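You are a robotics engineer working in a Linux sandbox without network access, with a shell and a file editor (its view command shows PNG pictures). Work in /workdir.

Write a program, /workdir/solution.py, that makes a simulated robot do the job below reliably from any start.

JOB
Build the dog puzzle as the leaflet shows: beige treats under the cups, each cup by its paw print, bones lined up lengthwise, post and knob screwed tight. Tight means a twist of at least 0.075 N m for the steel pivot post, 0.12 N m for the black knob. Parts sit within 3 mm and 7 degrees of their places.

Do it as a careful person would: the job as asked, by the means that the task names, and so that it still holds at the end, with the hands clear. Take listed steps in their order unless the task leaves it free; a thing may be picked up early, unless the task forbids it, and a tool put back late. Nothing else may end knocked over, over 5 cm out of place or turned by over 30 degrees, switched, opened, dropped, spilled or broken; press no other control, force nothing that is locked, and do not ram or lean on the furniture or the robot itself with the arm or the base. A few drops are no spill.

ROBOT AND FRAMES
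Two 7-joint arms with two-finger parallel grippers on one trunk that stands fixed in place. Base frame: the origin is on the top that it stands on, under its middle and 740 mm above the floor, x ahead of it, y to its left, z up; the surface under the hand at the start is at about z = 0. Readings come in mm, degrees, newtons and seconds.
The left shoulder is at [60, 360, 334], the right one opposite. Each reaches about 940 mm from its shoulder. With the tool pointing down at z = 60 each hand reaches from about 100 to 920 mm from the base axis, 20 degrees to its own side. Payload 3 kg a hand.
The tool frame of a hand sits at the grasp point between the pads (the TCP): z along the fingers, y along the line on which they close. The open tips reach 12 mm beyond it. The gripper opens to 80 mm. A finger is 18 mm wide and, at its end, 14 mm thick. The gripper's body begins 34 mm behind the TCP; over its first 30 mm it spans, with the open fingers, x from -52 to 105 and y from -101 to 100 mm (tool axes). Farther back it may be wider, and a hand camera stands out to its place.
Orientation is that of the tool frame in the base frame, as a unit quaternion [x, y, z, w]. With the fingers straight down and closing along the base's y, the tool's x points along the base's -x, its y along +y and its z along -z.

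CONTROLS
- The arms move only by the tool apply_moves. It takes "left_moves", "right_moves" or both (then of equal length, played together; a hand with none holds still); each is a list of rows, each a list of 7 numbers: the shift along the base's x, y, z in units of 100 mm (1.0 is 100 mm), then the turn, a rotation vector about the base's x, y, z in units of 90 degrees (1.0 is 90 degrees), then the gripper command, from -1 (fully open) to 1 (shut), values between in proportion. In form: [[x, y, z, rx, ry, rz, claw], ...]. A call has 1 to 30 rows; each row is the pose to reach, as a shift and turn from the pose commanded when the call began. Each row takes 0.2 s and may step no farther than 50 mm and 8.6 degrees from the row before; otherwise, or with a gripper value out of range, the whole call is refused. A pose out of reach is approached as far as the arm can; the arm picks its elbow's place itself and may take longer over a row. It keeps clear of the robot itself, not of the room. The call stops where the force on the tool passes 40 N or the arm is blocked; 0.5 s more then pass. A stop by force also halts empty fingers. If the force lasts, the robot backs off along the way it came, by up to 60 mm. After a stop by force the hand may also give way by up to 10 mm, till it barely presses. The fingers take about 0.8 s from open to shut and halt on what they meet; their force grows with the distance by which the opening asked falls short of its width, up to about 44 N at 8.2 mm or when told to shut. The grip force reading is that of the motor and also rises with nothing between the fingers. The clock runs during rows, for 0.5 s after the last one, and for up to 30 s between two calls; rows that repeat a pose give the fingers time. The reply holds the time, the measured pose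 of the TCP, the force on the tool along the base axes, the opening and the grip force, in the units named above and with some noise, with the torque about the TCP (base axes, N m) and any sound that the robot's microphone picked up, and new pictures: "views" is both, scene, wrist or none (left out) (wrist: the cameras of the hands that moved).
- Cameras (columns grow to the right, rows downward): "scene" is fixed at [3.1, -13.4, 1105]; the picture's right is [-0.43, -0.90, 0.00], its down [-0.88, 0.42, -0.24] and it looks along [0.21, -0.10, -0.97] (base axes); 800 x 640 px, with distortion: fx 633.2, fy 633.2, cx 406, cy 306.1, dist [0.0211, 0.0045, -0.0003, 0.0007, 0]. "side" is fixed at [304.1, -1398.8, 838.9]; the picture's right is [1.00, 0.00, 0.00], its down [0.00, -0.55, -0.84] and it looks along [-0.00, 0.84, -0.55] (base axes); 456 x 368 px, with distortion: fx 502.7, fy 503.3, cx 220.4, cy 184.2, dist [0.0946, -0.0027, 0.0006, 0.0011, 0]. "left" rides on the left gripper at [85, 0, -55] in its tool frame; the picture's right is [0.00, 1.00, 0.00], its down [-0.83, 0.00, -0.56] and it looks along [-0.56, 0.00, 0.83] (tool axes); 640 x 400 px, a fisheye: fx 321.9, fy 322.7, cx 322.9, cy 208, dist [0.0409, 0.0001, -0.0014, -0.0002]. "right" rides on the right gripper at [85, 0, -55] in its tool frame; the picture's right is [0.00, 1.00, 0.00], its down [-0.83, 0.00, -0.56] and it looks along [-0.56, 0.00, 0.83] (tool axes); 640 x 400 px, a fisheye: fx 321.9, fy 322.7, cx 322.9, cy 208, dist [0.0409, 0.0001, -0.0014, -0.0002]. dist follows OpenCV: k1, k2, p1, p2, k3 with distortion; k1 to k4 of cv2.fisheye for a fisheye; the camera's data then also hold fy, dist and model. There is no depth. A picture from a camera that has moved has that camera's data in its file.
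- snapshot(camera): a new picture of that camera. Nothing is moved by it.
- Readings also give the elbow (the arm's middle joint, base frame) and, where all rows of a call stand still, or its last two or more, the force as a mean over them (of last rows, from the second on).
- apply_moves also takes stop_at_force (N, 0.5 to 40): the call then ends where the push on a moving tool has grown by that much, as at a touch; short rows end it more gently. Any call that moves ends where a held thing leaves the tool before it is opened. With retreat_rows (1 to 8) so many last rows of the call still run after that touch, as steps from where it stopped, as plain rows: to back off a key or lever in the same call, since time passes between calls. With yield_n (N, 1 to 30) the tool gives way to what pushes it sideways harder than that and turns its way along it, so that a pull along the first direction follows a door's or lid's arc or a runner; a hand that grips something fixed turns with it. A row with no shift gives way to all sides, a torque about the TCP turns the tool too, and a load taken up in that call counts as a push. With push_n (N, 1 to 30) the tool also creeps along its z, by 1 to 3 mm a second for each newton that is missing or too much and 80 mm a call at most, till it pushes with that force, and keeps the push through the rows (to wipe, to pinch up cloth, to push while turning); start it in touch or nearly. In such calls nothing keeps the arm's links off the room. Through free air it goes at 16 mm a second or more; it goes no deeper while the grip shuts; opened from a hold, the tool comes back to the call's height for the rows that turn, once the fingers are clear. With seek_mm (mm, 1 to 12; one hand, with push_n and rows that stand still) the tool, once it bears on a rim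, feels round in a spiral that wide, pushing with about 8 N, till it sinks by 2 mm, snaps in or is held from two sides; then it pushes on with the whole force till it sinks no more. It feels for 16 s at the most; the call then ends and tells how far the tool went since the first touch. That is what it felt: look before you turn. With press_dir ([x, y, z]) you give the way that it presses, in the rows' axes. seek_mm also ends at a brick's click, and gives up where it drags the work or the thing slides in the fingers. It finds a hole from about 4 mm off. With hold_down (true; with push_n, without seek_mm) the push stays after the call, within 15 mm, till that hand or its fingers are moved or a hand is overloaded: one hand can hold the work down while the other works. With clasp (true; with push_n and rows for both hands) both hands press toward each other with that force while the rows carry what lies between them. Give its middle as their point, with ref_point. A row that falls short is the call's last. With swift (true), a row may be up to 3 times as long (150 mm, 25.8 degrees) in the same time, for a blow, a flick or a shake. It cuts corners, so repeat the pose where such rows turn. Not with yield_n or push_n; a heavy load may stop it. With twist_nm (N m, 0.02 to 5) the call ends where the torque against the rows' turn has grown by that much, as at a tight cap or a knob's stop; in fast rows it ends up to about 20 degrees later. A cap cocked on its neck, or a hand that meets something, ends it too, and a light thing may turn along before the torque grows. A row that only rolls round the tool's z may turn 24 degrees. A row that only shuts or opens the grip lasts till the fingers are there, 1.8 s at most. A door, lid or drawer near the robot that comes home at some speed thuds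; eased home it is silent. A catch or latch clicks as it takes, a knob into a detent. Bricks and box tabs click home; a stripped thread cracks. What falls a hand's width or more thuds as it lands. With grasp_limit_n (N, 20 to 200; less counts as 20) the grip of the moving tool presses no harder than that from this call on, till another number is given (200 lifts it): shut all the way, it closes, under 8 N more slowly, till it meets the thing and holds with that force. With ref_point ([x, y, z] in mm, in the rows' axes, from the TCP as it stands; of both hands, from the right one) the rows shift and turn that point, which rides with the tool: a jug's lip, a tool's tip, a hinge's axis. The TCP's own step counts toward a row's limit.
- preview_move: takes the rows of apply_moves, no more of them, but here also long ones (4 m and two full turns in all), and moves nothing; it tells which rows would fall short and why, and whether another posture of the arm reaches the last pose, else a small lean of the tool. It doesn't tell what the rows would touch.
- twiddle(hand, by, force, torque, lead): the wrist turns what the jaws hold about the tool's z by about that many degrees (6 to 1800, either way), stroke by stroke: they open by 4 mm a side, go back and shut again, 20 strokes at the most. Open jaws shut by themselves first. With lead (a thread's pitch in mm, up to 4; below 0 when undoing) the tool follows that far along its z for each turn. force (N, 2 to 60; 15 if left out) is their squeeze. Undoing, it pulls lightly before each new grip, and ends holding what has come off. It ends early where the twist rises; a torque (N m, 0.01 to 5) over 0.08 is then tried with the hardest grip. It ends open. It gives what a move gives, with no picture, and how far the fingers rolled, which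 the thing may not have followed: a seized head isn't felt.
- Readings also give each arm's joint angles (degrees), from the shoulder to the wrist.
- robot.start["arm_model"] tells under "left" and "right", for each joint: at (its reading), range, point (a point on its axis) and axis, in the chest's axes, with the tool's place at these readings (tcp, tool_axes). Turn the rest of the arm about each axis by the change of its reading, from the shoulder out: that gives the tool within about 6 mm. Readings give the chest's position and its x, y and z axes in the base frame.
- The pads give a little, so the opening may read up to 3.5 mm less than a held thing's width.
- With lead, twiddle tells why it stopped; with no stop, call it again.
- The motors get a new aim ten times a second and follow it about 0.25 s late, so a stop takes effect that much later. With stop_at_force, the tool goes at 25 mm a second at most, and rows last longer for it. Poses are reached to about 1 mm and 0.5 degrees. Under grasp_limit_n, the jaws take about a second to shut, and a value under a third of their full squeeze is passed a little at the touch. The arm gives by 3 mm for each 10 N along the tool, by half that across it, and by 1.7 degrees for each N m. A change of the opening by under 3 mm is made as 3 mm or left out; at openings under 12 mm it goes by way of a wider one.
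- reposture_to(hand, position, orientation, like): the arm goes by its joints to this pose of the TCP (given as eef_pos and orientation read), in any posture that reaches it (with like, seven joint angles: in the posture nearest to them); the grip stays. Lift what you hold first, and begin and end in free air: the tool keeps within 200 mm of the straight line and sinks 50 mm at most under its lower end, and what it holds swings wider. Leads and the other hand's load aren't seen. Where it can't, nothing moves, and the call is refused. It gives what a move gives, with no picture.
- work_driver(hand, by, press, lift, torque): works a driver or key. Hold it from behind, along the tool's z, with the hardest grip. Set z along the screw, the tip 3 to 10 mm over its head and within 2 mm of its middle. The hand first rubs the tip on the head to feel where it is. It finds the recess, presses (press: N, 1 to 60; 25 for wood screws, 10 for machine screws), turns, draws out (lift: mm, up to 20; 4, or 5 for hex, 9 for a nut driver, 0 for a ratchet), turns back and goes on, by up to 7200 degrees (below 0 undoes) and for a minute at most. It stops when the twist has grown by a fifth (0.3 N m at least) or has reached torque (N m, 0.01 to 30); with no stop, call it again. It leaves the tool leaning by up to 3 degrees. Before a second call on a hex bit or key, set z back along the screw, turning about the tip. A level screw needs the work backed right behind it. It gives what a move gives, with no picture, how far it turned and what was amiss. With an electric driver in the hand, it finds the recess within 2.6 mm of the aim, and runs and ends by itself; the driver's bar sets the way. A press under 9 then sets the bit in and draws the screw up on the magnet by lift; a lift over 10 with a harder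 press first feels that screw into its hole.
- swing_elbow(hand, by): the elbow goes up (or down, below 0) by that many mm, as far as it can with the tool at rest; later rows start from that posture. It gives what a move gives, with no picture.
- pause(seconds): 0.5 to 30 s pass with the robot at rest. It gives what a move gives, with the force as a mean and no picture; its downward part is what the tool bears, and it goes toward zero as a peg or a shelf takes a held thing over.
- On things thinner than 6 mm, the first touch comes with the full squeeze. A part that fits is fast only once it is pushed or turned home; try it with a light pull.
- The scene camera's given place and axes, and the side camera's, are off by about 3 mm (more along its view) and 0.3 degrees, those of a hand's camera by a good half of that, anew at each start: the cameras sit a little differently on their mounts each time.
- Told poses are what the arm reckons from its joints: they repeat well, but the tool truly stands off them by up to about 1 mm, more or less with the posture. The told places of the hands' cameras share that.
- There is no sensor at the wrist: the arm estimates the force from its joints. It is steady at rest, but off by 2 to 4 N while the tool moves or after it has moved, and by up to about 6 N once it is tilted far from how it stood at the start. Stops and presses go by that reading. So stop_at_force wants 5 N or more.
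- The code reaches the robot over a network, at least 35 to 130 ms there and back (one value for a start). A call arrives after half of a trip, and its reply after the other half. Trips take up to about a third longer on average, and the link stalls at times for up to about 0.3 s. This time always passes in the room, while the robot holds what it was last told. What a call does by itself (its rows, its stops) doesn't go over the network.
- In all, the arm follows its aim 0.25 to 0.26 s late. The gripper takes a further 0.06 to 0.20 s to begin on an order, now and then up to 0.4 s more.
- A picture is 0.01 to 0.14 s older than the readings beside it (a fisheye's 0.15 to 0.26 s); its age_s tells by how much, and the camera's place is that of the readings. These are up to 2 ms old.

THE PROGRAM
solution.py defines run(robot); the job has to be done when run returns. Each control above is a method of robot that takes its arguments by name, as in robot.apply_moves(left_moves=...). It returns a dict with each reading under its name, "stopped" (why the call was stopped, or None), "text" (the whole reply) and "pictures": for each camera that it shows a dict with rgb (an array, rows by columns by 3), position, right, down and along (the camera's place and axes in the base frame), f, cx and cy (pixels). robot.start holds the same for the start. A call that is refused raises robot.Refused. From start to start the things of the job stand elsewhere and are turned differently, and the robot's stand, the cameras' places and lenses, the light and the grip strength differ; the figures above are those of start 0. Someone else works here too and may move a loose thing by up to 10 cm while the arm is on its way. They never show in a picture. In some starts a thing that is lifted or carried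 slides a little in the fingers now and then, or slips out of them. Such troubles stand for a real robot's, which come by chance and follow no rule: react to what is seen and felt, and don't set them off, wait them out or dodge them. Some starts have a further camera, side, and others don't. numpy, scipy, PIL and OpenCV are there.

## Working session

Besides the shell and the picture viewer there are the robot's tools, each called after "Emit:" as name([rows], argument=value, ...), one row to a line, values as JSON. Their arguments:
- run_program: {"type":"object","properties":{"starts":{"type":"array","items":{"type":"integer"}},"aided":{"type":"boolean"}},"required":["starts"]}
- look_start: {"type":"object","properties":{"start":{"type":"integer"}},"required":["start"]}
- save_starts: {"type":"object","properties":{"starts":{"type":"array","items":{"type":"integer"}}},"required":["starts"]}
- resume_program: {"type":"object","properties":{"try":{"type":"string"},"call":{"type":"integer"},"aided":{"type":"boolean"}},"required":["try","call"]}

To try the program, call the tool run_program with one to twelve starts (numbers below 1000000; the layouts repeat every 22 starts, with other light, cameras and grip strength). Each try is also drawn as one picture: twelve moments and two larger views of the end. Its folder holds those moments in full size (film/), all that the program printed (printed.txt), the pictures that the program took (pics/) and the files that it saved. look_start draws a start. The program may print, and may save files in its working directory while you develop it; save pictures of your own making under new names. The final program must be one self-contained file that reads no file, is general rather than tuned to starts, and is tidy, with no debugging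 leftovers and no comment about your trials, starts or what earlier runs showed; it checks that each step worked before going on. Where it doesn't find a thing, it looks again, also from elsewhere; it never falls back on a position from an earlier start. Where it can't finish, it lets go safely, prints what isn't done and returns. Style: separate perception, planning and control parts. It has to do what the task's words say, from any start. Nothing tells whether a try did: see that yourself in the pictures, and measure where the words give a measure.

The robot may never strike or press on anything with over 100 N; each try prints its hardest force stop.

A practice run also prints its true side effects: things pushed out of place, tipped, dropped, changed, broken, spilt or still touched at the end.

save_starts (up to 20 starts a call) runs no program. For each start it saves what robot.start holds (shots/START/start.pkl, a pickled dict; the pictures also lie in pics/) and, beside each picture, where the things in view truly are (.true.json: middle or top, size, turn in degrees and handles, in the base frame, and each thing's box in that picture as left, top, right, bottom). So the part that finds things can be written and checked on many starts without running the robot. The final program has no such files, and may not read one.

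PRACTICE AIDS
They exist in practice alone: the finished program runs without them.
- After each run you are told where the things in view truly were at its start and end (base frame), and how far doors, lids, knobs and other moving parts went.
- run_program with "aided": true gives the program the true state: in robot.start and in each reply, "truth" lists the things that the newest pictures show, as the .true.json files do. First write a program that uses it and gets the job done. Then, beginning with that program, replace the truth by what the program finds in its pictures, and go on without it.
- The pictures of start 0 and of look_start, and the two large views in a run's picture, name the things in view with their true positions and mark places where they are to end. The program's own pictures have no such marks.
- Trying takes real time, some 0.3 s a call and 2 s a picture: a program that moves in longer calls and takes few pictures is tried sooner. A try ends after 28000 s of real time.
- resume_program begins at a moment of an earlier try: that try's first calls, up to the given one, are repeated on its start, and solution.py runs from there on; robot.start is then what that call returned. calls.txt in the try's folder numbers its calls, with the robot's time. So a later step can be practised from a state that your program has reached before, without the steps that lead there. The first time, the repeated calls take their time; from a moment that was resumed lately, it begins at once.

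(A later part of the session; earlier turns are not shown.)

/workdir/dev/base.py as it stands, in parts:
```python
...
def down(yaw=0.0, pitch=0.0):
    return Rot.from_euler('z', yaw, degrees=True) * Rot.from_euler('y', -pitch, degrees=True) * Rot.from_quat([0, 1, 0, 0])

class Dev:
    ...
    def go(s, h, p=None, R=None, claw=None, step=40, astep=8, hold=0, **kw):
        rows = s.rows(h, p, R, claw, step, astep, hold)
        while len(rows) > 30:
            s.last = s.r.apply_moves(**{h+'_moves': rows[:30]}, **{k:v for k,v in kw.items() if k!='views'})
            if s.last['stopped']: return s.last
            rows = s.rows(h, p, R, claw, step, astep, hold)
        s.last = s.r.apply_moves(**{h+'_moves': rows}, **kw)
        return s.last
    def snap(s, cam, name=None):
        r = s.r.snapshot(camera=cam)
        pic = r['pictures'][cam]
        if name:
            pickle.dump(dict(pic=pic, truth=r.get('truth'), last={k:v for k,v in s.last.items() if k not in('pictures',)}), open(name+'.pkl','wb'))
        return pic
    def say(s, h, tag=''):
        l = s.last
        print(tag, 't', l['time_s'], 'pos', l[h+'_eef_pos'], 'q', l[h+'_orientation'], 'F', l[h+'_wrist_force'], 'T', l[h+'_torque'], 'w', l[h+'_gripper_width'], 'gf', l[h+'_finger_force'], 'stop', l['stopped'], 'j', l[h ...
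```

View /workdir/tmp/a.png

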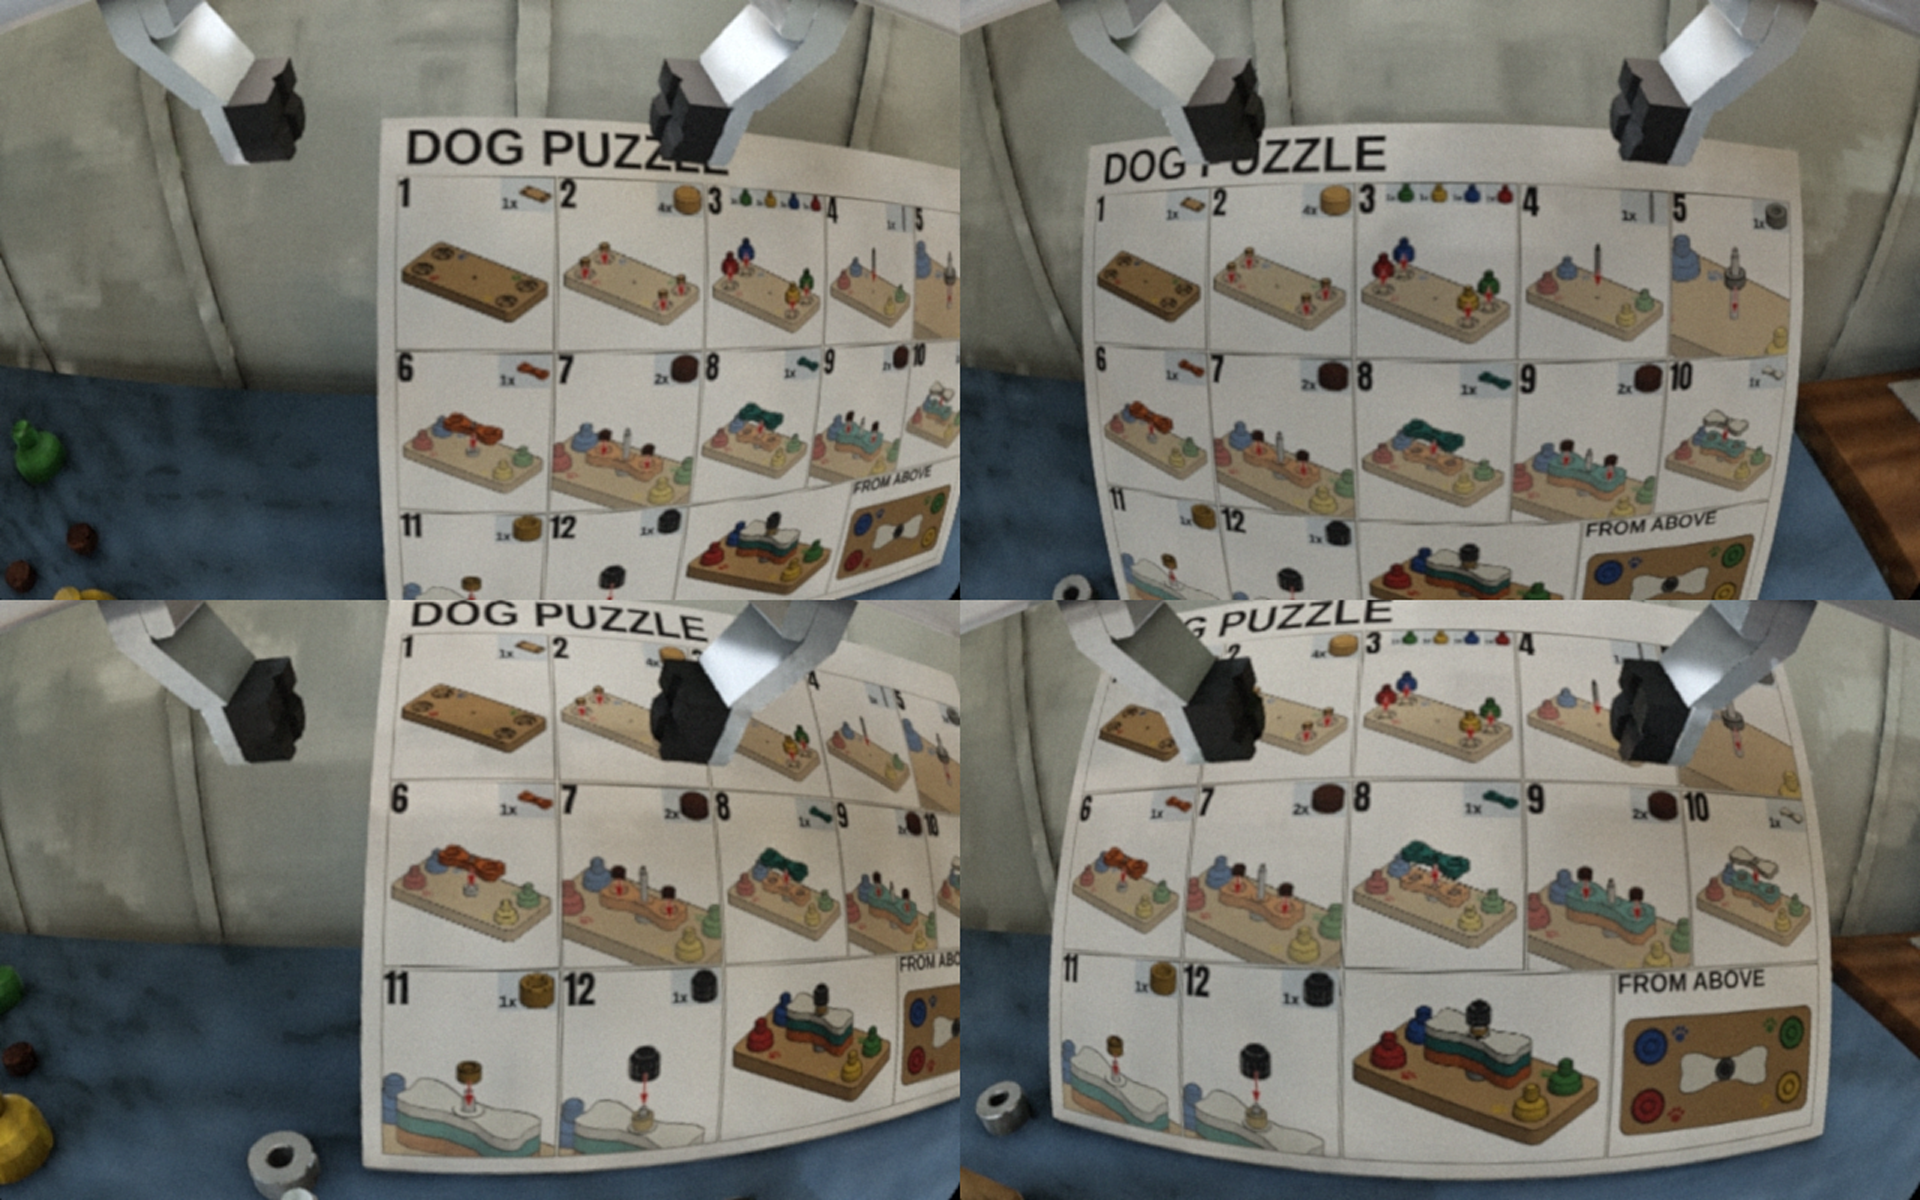

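View /workdir/tmp/b.png

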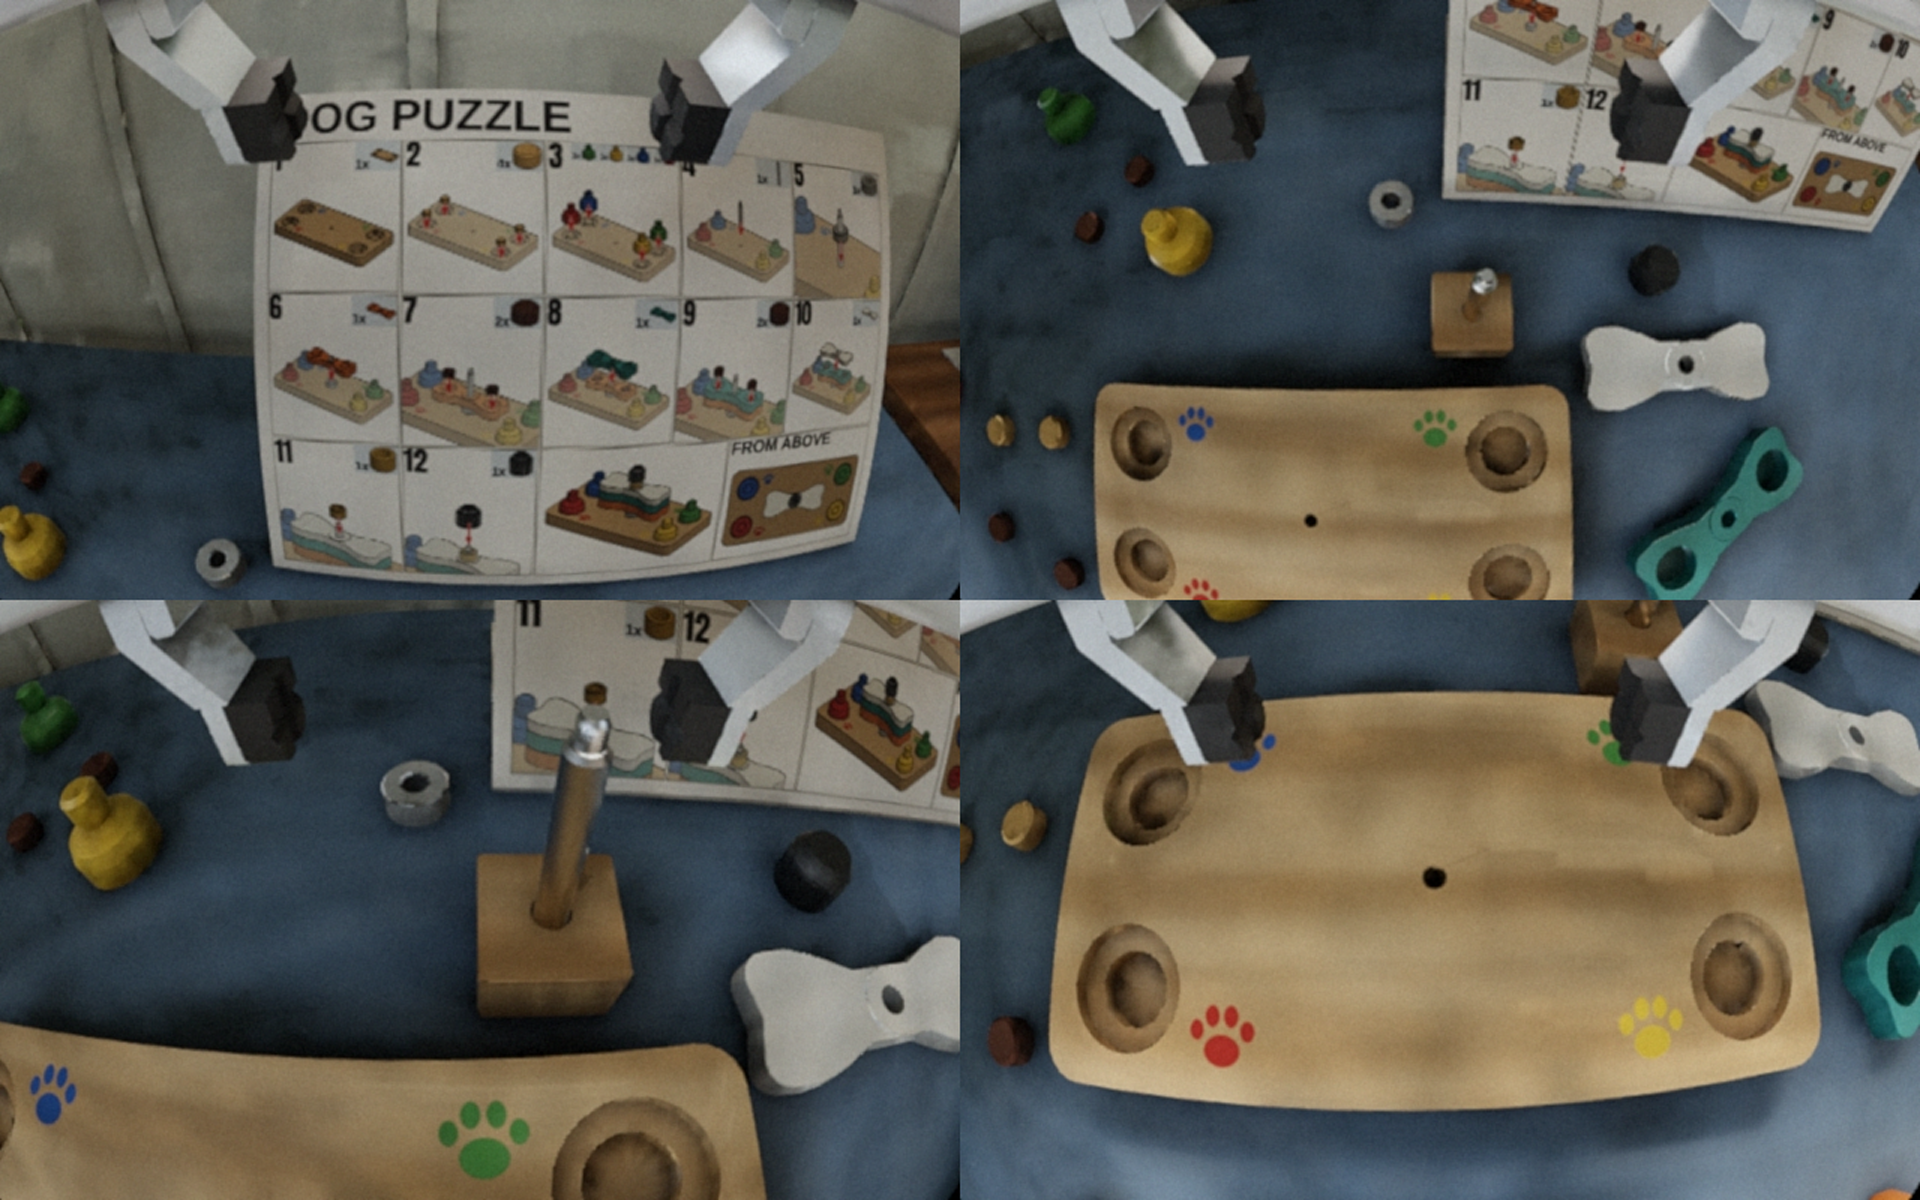

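```bash
cd /workdir; cat > dev/e2.py <<'E'
def look_rot(cam_dir, up=(0,0,1)):
    a=np.array(cam_dir,float); a/=np.linalg.norm(a)
    r=np.cross(up,a); r/=np.linalg.norm(r)
    dn=np.cross(a,r)
    C=np.array([[0,1,0],[-0.8279,0,-0.5609],[-0.5609,0,0.8279]]).T
    return Rot.from_matrix(np.array([r,dn,a]).T@C.T)
def run(robot):
    d = Dev(robot)
    d.go('right',(400,-330,300),down(0))
    d.go('left',(400,130,330),down(0))
    R=look_rot((0,-1,0.0))
    d.go('left',(400,20,330),down(-90,0))
    d.go('left',(400,-60,380),R); d.say('left')
    d.go('right',(400,-290,290),down(0)); d.say('right')
    d.snap('left','h0')
    d.go('right',(400,-290,290),down(90)); d.say('right')
    d.snap('left','h1')
    d.go('right',(400,-290,290),down(-90)); d.say('right')
    d.snap('left','h2')
    d.go('right',(400,-260,330),down(90,80)); d.say('right')
    d.snap('left','h3')
    d.snap('side','h4')
    d.go('right',(400,-360,300),down(0)); 
    d.go('left',(400,200,300),down(0)); 
    for h,p,yaw in [('right',(112,-528,15),-10),('right',(112,-528,15),80),('right',(112,-528,15),-100),('right',(132,-530,15),0),('right',(132,-530,15),-90),('left',(43,71,15),0),('left',(43,71,15),-90),('left',(43,71,15),90),('left',(0,0,60),0),('left',(112,7,15),0),('left',(112,7,15),90),('left',(112,7,15),-90),('left',(112,7,15),180)]:
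        rows=d.rows(h,(p[0],p[1],200),down(yaw),step=1000,astep=200)+d.rows(h,p,down(yaw),step=1000,astep=200)
        r=robot.preview_move(**{h+'_moves':rows})
        print(h,p,yaw,{k:v for k,v in r.items() if k!='truth'})
E
cat dev/base.py dev/e2.py > solution.py
```

```text
(no output)
```

Emit:
run_program(starts=[0])

```text
start 0: the program ran to its end; ended at 29 s after 28 calls; force stops 0; side effects: none; picture: runs/004_start0/film.png
truly, at the start (base frame, mm): puzzle board middle [318.0, -225.0, 15.0], turned -89.0 degrees; beige dog treat middle [156.0, -66.0, 8.0], turned 114.0 degrees; red hiding cup middle [368.0, 162.0, 26.0], turned 21.0 degrees; beige dog treat middle [112.0, 7.0, 8.0], turned -60.0 degrees; blue hiding cup middle [220.0, 182.0, 26.0], turned -44.0 degrees; beige dog treat middle [353.0, -1.0, 8.0], turned -104.0 degrees; yellow hiding cup middle [507.0, -106.0, 26.0], turned 54.0 degrees; beige dog treat middle [346.0, 66.0, 8.0], turned -170.0 degrees; green hiding cup middle [637.0, 49.0, 26.0], turned -67.0 degrees; orange treat bone middle [112.0, -528.0, 11.0], turned 80.0 degrees; brown dog treat middle [240.0, -15.0, 8.0], turned 23.0 degrees; brown dog treat middle [261.0, 65.0, 8.0], turned -113.0 degrees; teal treat bone middle [301.0, -509.0, 11.0], turned -54.0 degrees; brown dog treat middle [522.0, -11.0, 8.0], turned -147.0 degrees; brown dog treat middle [572.0, -52.0, 8.0], turned -173.0 degrees; white cover bone middle [414.0, -480.0, 8.0], turned -90.0 degrees
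truly, at the end (base frame, mm): puzzle board middle [318.0, -225.0, 15.0], turned -89.0 degrees; beige dog treat middle [156.0, -66.0, 8.0], turned 114.0 degrees; red hiding cup middle [368.0, 162.0, 26.0], turned 21.0 degrees; beige dog treat middle [112.0, 7.0, 8.0], turned -60.0 degrees; blue hiding cup middle [220.0, 182.0, 26.0], turned -44.0 degrees; beige dog treat middle [353.0, -1.0, 8.0], turned -104.0 degrees; yellow hiding cup middle [507.0, -106.0, 26.0], turned 54.0 degrees; beige dog treat middle [346.0, 66.0, 8.0], turned -170.0 degrees; green hiding cup middle [637.0, 49.0, 26.0], turned -67.0 degrees; orange treat bone middle [112.0, -528.0, 11.0], turned 80.0 degrees; brown dog treat middle [240.0, -15.0, 8.0], turned 23.0 degrees; brown dog treat middle [261.0, 65.0, 8.0], turned -113.0 degrees; teal treat bone middle [301.0, -509.0, 11.0], turned -54.0 degrees; brown dog treat middle [522.0, -11.0, 8.0], turned -147.0 degrees; brown dog treat middle [572.0, -52.0, 8.0], turned -173.0 degrees; white cover bone middle [414.0, -480.0, 8.0], turned -90.0 degrees
', 'pictures': {}}
left (0, 0, 60) 0 {'stopped': None, 'text': "left hand would fall short: row 1, 2 (row 1: the arm would meet the robot's body; short by 85.0 mm and 0.0 degrees; no clear posture reaches the last pose from here)", 'left hand would fall short': "row 1, 2 (row 1: the arm would meet the robot's body; short by 85.0 mm and 0.0 degrees; no clear posture reaches the last pose from here)", 'pictures': {}}
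left (112, 7, 15) 0 {'stopped': None, 'text': "left hand would fall short: row 2 (row 2: the arm would meet the robot's body; short by 91.0 mm and 0.0 degrees; no clear posture reaches the last pose from here; it does with the tool turned by [-21.0, 21.0, 0.0] degrees about the base axes)", 'left hand would fall short': "row 2 (row 2: the arm would meet the robot's body; short by 91.0 mm and 0.0 degrees; no clear posture reaches the last pose from here; it does with the tool turned by [-21.0, 21.0, 0.0] degrees about the base axes)", 'pictures': {}}
left (112, 7, 15) 90 {'stopped': None, 'text': "left hand would fall short: row 1, 2 (row 1: the arm would meet the robot's body; short by 26.0 mm and 6.0 degrees; no clear posture reaches the last pose from here; it does with the tool turned by [-21.0, 21.0, 0.0] degrees about the base axes)", 'left hand would fall short': "row 1, 2 (row 1: the arm would meet the robot's body; short by 26.0 mm and 6.0 degrees; no clear posture reaches the last pose from here; it does with the tool turned by [-21.0, 21.0, 0.0] degrees about the base axes)", 'pictures': {}}
left (112, 7, 15) -90 {'stopped': None, 'text': "left hand would fall short: row 2 (row 2: the arm would meet the robot's body; short by 79.0 mm and 0.0 degrees; no clear posture reaches the last pose from here; it does with the tool turned by [0.0, 30.0, 0.0] degrees about the base axes)", 'left hand would fall short': "row 2 (row 2: the arm would meet the robot's body; short by 79.0 mm and 0.0 degrees; no clear posture reaches the last pose from here; it does with the tool turned by [0.0, 30.0, 0.0] degrees about the base axes)", 'pictures': {}}
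left (112, 7, 15) 180 {'stopped': None, 'text': "left hand would fall short: row 1, 2 (row 1: the arm would meet the robot's body; short by 135.0 mm and 67.0 degrees; another posture of the arm reaches the last pose)", 'left hand would fall short': "row 1, 2 (row 1: the arm would meet the robot's body; short by 135.0 mm and 67.0 degrees; another posture of the arm reaches the last pose)", 'pictures': {}}
```

```bash
cd /workdir; R=$(ls -d runs/* | tail -1); cat $R/printed.txt | cut -c1-700; python3 -c "
import cv2,numpy as np,pickle
ims=[cv2.rotate(pickle.load(open('$R/h%d.pkl'%n,'rb'))['pic']['rgb'][:,:,::-1].copy(),cv2.ROTATE_180) for n in range(4)]
cv2.imwrite('tmp/a.png',cv2.resize(np.vstack([np.hstack(ims[0:2]),np.hstack(ims[2:4])]),None,fx=1.5,fy=1.5,interpolation=cv2.INTER_CUBIC))
"
```

```text
 t 10.2 pos [400.5, -59.9, 379.6] q [0.625, 0.624, -0.331, 0.333] F [1.4, 2.2, -0.6] T [-0.42, 0.27, 0.1] w 79.9 gf 0.0 stop None j [61.1, -15.2, -14.3, 139.3, 74.7, 32.9, -102.5]
 t 11.2 pos [400.1, -289.6, 289.5] q [0.0, 1.0, -0.001, 0.0] F [-1.3, -0.7, -0.8] T [0.0, -0.06, 0.04] w 79.9 gf 0.1 stop None j [-6.5, -34.9, 18.2, 157.1, 12.2, 57.1, 1.9]
 t 14.3 pos [399.9, -289.6, 290.1] q [-0.706, 0.708, 0.001, -0.001] F [-1.5, 1.5, -0.1] T [-0.04, -0.05, -0.01] w 79.9 gf 0.0 stop None j [11.1, -33.5, 0.6, 157.4, 0.3, 56.2, -78.5]
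 t 19.7 pos [400.0, -290.7, 290.6] q [0.708, 0.706, -0.002, 0.001] F [-0.4, 1.2, 0.4] T [-0.17, -0.04, 0.05] w 79.9 gf 0.0 stop None j [-25.2, -40.6, 36.0, 156.1, 25.6, 61.3, 80.9]
 t 23.4 pos [400.1, -271.1, 314.7] q [0.844, -0.058, -0.378, -0.377] F [0.1, 0.8, 1.7] T [-0.43, -0.12, 0.17] w 79.9 gf 0.1 stop None j [-110.6, -80.8, 74.9, 122.6, 55.6, 161.0, 118.7]
right (112, -528, 15) -10 {'stopped': None, 'text': "right hand would fall short: row 1, 2 (row 1: the arm would meet the robot's body; short by 133.0 mm and 59.0 degrees; no clear posture reaches the last pose from here; it does with the tool turned by [3.0, 15.0, 0.0] degrees about the base axes)", 'right hand would fall short': "row 1, 2 (row 1: the arm would meet the robot's body; short by 133.0 mm and 59.0 degrees; no clear posture reaches the last pose from here; it does with the tool turned by [3.0, 15.0, 0.0] degrees about the base axes)", 'pictures': {}}
right (112, -528, 15) 80 {'stopped': None, 'text': 'right hand would fall short: row 1, 2 (row 1: joint 2, 7 at its end (1 is at the shoulder); short by 297.0 mm and 80.0 degrees; another posture of the arm reaches the last pose)', 'right hand would fall short': 'row 1, 2 (row 1: joint 2, 7 at its end (1 is at the shoulder); short by 297.0 mm and 80.0 degrees; another posture of the arm reaches the last pose)', 'pictures': {}}
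right (112, -528, 15) -100 {'stopped': None, 'text': "right hand would fall short: row 1, 2 (row 1: the arm would meet the robot's body; short by 194.0 mm and 50.0 degrees; no clear posture reaches the last pose from here; it does with the tool turned by [3.0, 15.0, 0.0] degrees about the base axes)", 'right hand would fall short': "row 1, 2 (row 1: the arm would meet the robot's body; short by 194.0 mm and 50.0 degrees; no clear posture reaches the last pose from here; it does with the tool turned by [3.0, 15.0, 0.0] degrees about the base axes)", 'pictures': {}}
right (132, -530, 15) 0 {'stopped': None, 'text': 'right hand would fall short: row 1, 2 (row 1: joint 2, 7 at its end (1 is at the shoulder); short by 326.0 mm and 145.0 degrees; no clear posture reaches the last pose from here; it does with the tool turned by [0.0, 15.0, 0.0] degrees about the base axes)', 'right hand would fall short': 'row 1, 2 (row 1: joint 2, 7 at its end (1 is at the shoulder); short by 326.0 mm and 145.0 degrees; no clear posture reaches the last pose from here; it does with the tool turned by [0.0, 15.0, 0.0] degrees about the base axes)', 'pictures': {}}
right (132, -530, 15) -90 {'stopped': None, 'text': "right hand would fall short: row 1, 2 (row 1: the arm would meet the robot's body; short by 172.0 mm and 49.0 degrees; no clear posture reaches the last pose from here; it does with the tool turned by [0.0, 15.0, 0.0] degrees about the base axes)", 'right hand would fall short': "row 1, 2 (row 1: the arm would meet the robot's body; short by 172.0 mm and 49.0 degrees; no clear posture reaches the last pose from here; it does with the tool turned by [0.0, 15.0, 0.0] degrees about the base axes)", 'pictures': {}}
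left (43, 71, 15) 0 {'stopped': None, 'text': "left hand would fall short: row 2 (row 2: the arm would meet the robot's body; short by 59.0 mm and 0.0 degrees; no clear posture reaches the last pose from here)", 'left hand would fall short': "row 2 (row 2: the arm would meet the robot's body; short by 59.0 mm and 0.0 degrees; no clear posture reaches the last pose from here)", 'pictures': {}}
left (43, 71, 15) -90 {'stopped': None, 'text': "left hand would fall short: row 2 (row 2: the arm would meet the robot's body; short by 35.0 mm and 0.0 degrees; no clear posture reaches the last pose from here; it does with the tool turned by [0.0, 15.0, 0.0] degrees about the base axes)", 'left hand would fall short': "row 2 (row 2: the arm would meet the robot's body; short by 35.0 mm and 0.0 degrees; no clear posture reaches the last pose from here; it does with the tool turned by [0.0, 15.0, 0.0] degrees about the base axes)", 'pictures': {}}
left (43, 71, 15) 90 {'stopped': None, 'text': 'left hand would fall short: row 1, 2 (row 1: joint 7 at its end (1 is at the shoulder); short by 31.0 mm and 7.0 degrees; no clear posture reaches the last pose from here; it does with the tool turned by [-11.0, 11.0, 0.0] degrees about the base axes)', 'left hand would fall short': 'row 1, 2 (row 1: joint 7 at its end (1 is at the shoulder); short by 31.0 mm and 7.0 degrees; no clear posture reaches the last pose from here; it does with the tool turned by [-11.0, 11.0, 0.0] degrees about the base axes)', 'pictures': {}}
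left (0, 0, 60) 0 {'stopped': None, 'text': "left hand would fall short: row 1, 2 (row 1: the arm would meet the robot's body; short by 85.0 mm and 0.0 degrees; no clear posture reaches the last pose from here)", 'left hand would fall short': "row 1, 2 (row 1: the arm would meet the robot's body; short by 85.0 mm and 0.0 degrees; no clear posture reaches the last pose from here)", 'pictures': {}}
left (112, 7, 15) 0 {'stopped': None, 'text': "left hand would fall short: row 2 (row 2: the arm would meet the robot's body; short by 91.0 mm and 0.0 degrees; no clear posture reaches the last pose from here; it does with the tool turned by [-21.0, 21.0, 0.0] degrees about the base axes)", 'left hand would fall short': "row 2 (row 2: the arm would meet the robot's body; short by 91.0 mm and 0.0 degrees; no clear posture reaches the last pose from here; it does with the tool turned by [-21.0, 21.0, 0.0] degrees about the base axes)", 'pictures': {}}
left (112, 7, 15) 90 {'stopped': None, 'text': "left hand would fall short: row 1, 2 (row 1: the arm would meet the robot's body; short by 26.0 mm and 6.0 degrees; no clear posture reaches the last pose from here; it does with the tool turned by [-21.0, 21.0, 0.0] degrees about the base axes)", 'left hand would fall short': "row 1, 2 (row 1: the arm would meet the robot's body; short by 26.0 mm and 6.0 degrees; no clear posture reaches the last pose from here; it does with the tool turned by [-21.0, 21.0, 0.0] degrees about the base axes)", 'pictures': {}}
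left (112, 7, 15) -90 {'stopped': None, 'text': "left hand would fall short: row 2 (row 2: the arm would meet the robot's body; short by 79.0 mm and 0.0 degrees; no clear posture reaches the last pose from here; it does with the tool turned by [0.0, 30.0, 0.0] degrees about the base axes)", 'left hand would fall short': "row 2 (row 2: the arm would meet the robot's body; short by 79.0 mm and 0.0 degrees; no clear posture reaches the last pose from here; it does with the tool turned by [0.0, 30.0, 0.0] degrees about the base axes)", 'pictures': {}}
left (112, 7, 15) 180 {'stopped': None, 'text': "left hand would fall short: row 1, 2 (row 1: the arm would meet the robot's body; short by 135.0 mm and 67.0 degrees; another posture of the arm reaches the last pose)", 'left hand would fall short': "row 1, 2 (row 1: the arm would meet the robot's body; short by 135.0 mm and 67.0 degrees; another posture of the arm reaches the last pose)", 'pictures': {}}
```

View /workdir/tmp/a.png

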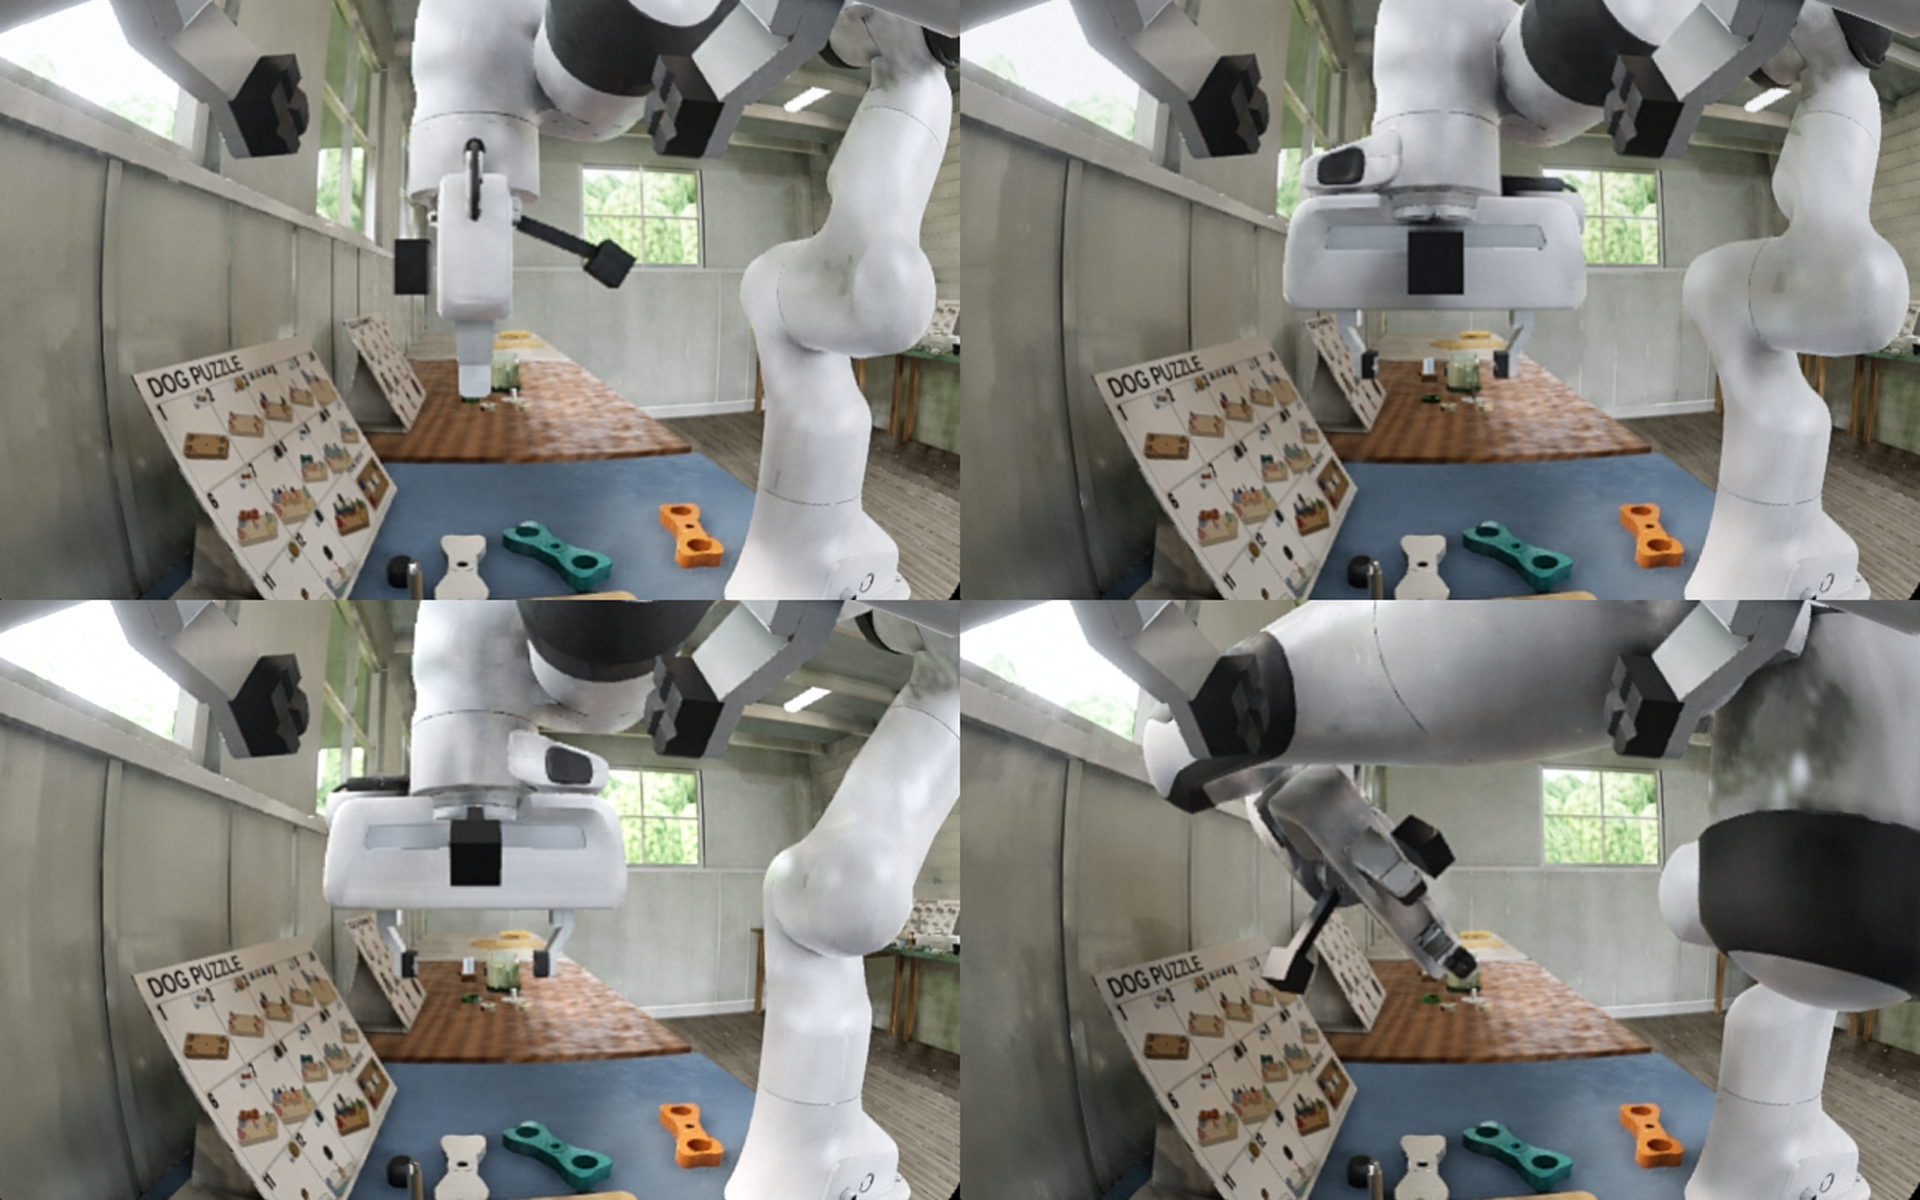

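```bash
cd /workdir; cat > dev/e3.py <<'E'
def run(robot):
    d = Dev(robot)
    def shot(h,p,R,name):
        d.go(h,p,R,hold=2); d.snap(h,name); 
    c=np.array([318,-225,0.])
    d.go('left',(400,300,300),down(0))
    d.go('right',(400,-300,300),down(0))
    k=0
    for yaw in (-90,0,90,170):
        shot('right',c+(0,0,200),down(yaw,-25),f'brd{k}'); k+=1
    for yaw in (170,80,0,-90):
        shot('right',c+(0,0,170),down(yaw,0),f'brd{k}'); k+=1
    shot('right',c+(0,0,100),down(0,-25),f'brd{k}'); k+=1
    shot('right',c+(-20,100,70),down(0,0),f'brd{k}'); k+=1
    d.go('right',c+(0,0,180),down(0,0))
    shot('right',(430,-310,150),down(0,0),'post0')
    shot('right',(430,-310,150),down(60,0),'post1')
    shot('right',(430,-400,100),down(0,0),'knob0')
    shot('right',(414,-480,70),down(0,-15),'white0')
    shot('right',(330,-509,70),down(30,-15),'teal0')
    shot('right',(330,-509,70),down(-40,-15),'teal1')
    d.go('right',c+(0,-100,220),down(0,0))
    shot('right',(480,-106,90),down(0,0),'cup0')
    shot('right',(480,-106,90),down(60,0),'cup1')
    shot('right',(500,-210,60),down(0,0),'spacer0')
    d.go('right',(450,-150,200),down(60,0))
    shot('right',(340,0,45),down(60,0),'treat0')
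    d.go('right',(340,-50,200),down(120,0))
    shot('right',(220,-100,200),down(150,0),'pole0')
    shot('right',(220,-100,200),down(150,30),'pole1')
    shot('right',(190,-215,70),down(150,0),'collar0')
    d.go('right',(300,-100,250),down(120,0))
    shot('right',(200,-200,300),down(130,45),'pole2')
    d.snap('scene','scene')
E
cat dev/base.py dev/e3.py > solution.py
```

```text
(no output)
```

Emit:
run_program(starts=[0])

```text
start 0: the program ran to its end; ended at 79 s after 56 calls; force stops 0; side effects: none; picture: runs/005_start0/film.png
truly, at the start (base frame, mm): puzzle board middle [318.0, -225.0, 15.0], turned -89.0 degrees; beige dog treat middle [156.0, -66.0, 8.0], turned 114.0 degrees; red hiding cup middle [368.0, 162.0, 26.0], turned 21.0 degrees; beige dog treat middle [112.0, 7.0, 8.0], turned -60.0 degrees; blue hiding cup middle [220.0, 182.0, 26.0], turned -44.0 degrees; beige dog treat middle [353.0, -1.0, 8.0], turned -104.0 degrees; yellow hiding cup middle [507.0, -106.0, 26.0], turned 54.0 degrees; beige dog treat middle [346.0, 66.0, 8.0], turned -170.0 degrees; green hiding cup middle [637.0, 49.0, 26.0], turned -67.0 degrees; orange treat bone middle [112.0, -528.0, 11.0], turned 80.0 degrees; brown dog treat middle [240.0, -15.0, 8.0], turned 23.0 degrees; brown dog treat middle [261.0, 65.0, 8.0], turned -113.0 degrees; teal treat bone middle [301.0, -509.0, 11.0], turned -54.0 degrees; brown dog treat middle [522.0, -11.0, 8.0], turned -147.0 degrees; brown dog treat middle [572.0, -52.0, 8.0], turned -173.0 degrees; white cover bone middle [414.0, -480.0, 8.0], turned -90.0 degrees
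truly, at the end (base frame, mm): puzzle board middle [318.0, -225.0, 15.0], turned -89.0 degrees; beige dog treat middle [156.0, -66.0, 8.0], turned 114.0 degrees; red hiding cup middle [368.0, 162.0, 26.0], turned 21.0 degrees; beige dog treat middle [112.0, 7.0, 8.0], turned -60.0 degrees; blue hiding cup middle [220.0, 182.0, 26.0], turned -44.0 degrees; beige dog treat middle [353.0, -1.0, 8.0], turned -104.0 degrees; yellow hiding cup middle [507.0, -106.0, 26.0], turned 54.0 degrees; beige dog treat middle [346.0, 66.0, 8.0], turned -170.0 degrees; green hiding cup middle [637.0, 49.0, 26.0], turned -67.0 degrees; orange treat bone middle [112.0, -528.0, 11.0], turned 80.0 degrees; brown dog treat middle [240.0, -15.0, 8.0], turned 23.0 degrees; brown dog treat middle [261.0, 65.0, 8.0], turned -113.0 degrees; teal treat bone middle [301.0, -509.0, 11.0], turned -54.0 degrees; brown dog treat middle [522.0, -11.0, 8.0], turned -147.0 degrees; brown dog treat middle [572.0, -52.0, 8.0], turned -173.0 degrees; white cover bone middle [414.0, -480.0, 8.0], turned -90.0 degrees
```

```bash
cd /workdir; cat > dev/show.py <<'E'
import cv2,numpy as np,pickle,sys
def load(R,n): return pickle.load(open(f'{R}/{n}.pkl','rb'))
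def grid(ims,cols,path,scale=1.0):
    h=max(i.shape[0] for i in ims); w=max(i.shape[1] for i in ims)
    ims=[cv2.copyMakeBorder(i,0,h-i.shape[0],0,w-i.shape[1],0) for i in ims]
    while len(ims)%cols: ims.append(np.zeros_like(ims[0]))
    m=np.vstack([np.hstack(ims[i:i+cols]) for i in range(0,len(ims),cols)])
    if scale!=1: m=cv2.resize(m,None,fx=scale,fy=scale,interpolation=cv2.INTER_CUBIC if scale>1 else cv2.INTER_AREA)
    cv2.imwrite(path,m)
if __name__=='__main__':
    R=sys.argv[1]; cols=int(sys.argv[2]); sc=float(sys.argv[3])
    ims=[]
    for n in sys.argv[4:]:
        im=load(R,n)['pic']['rgb'][:,:,::-1].copy()
        cv2.putText(im,n,(5,15),0,0.5,(0,255,255),1); ims.append(im)
    grid(ims,cols,'tmp/a.jpg',sc)
E
python3 dev/show.py runs/005_start0 3 1 post0 post1 knob0 white0 teal0 cup0 spacer0 treat0 collar0 pole0 pole1 pole2
```

```text
(no output)
```

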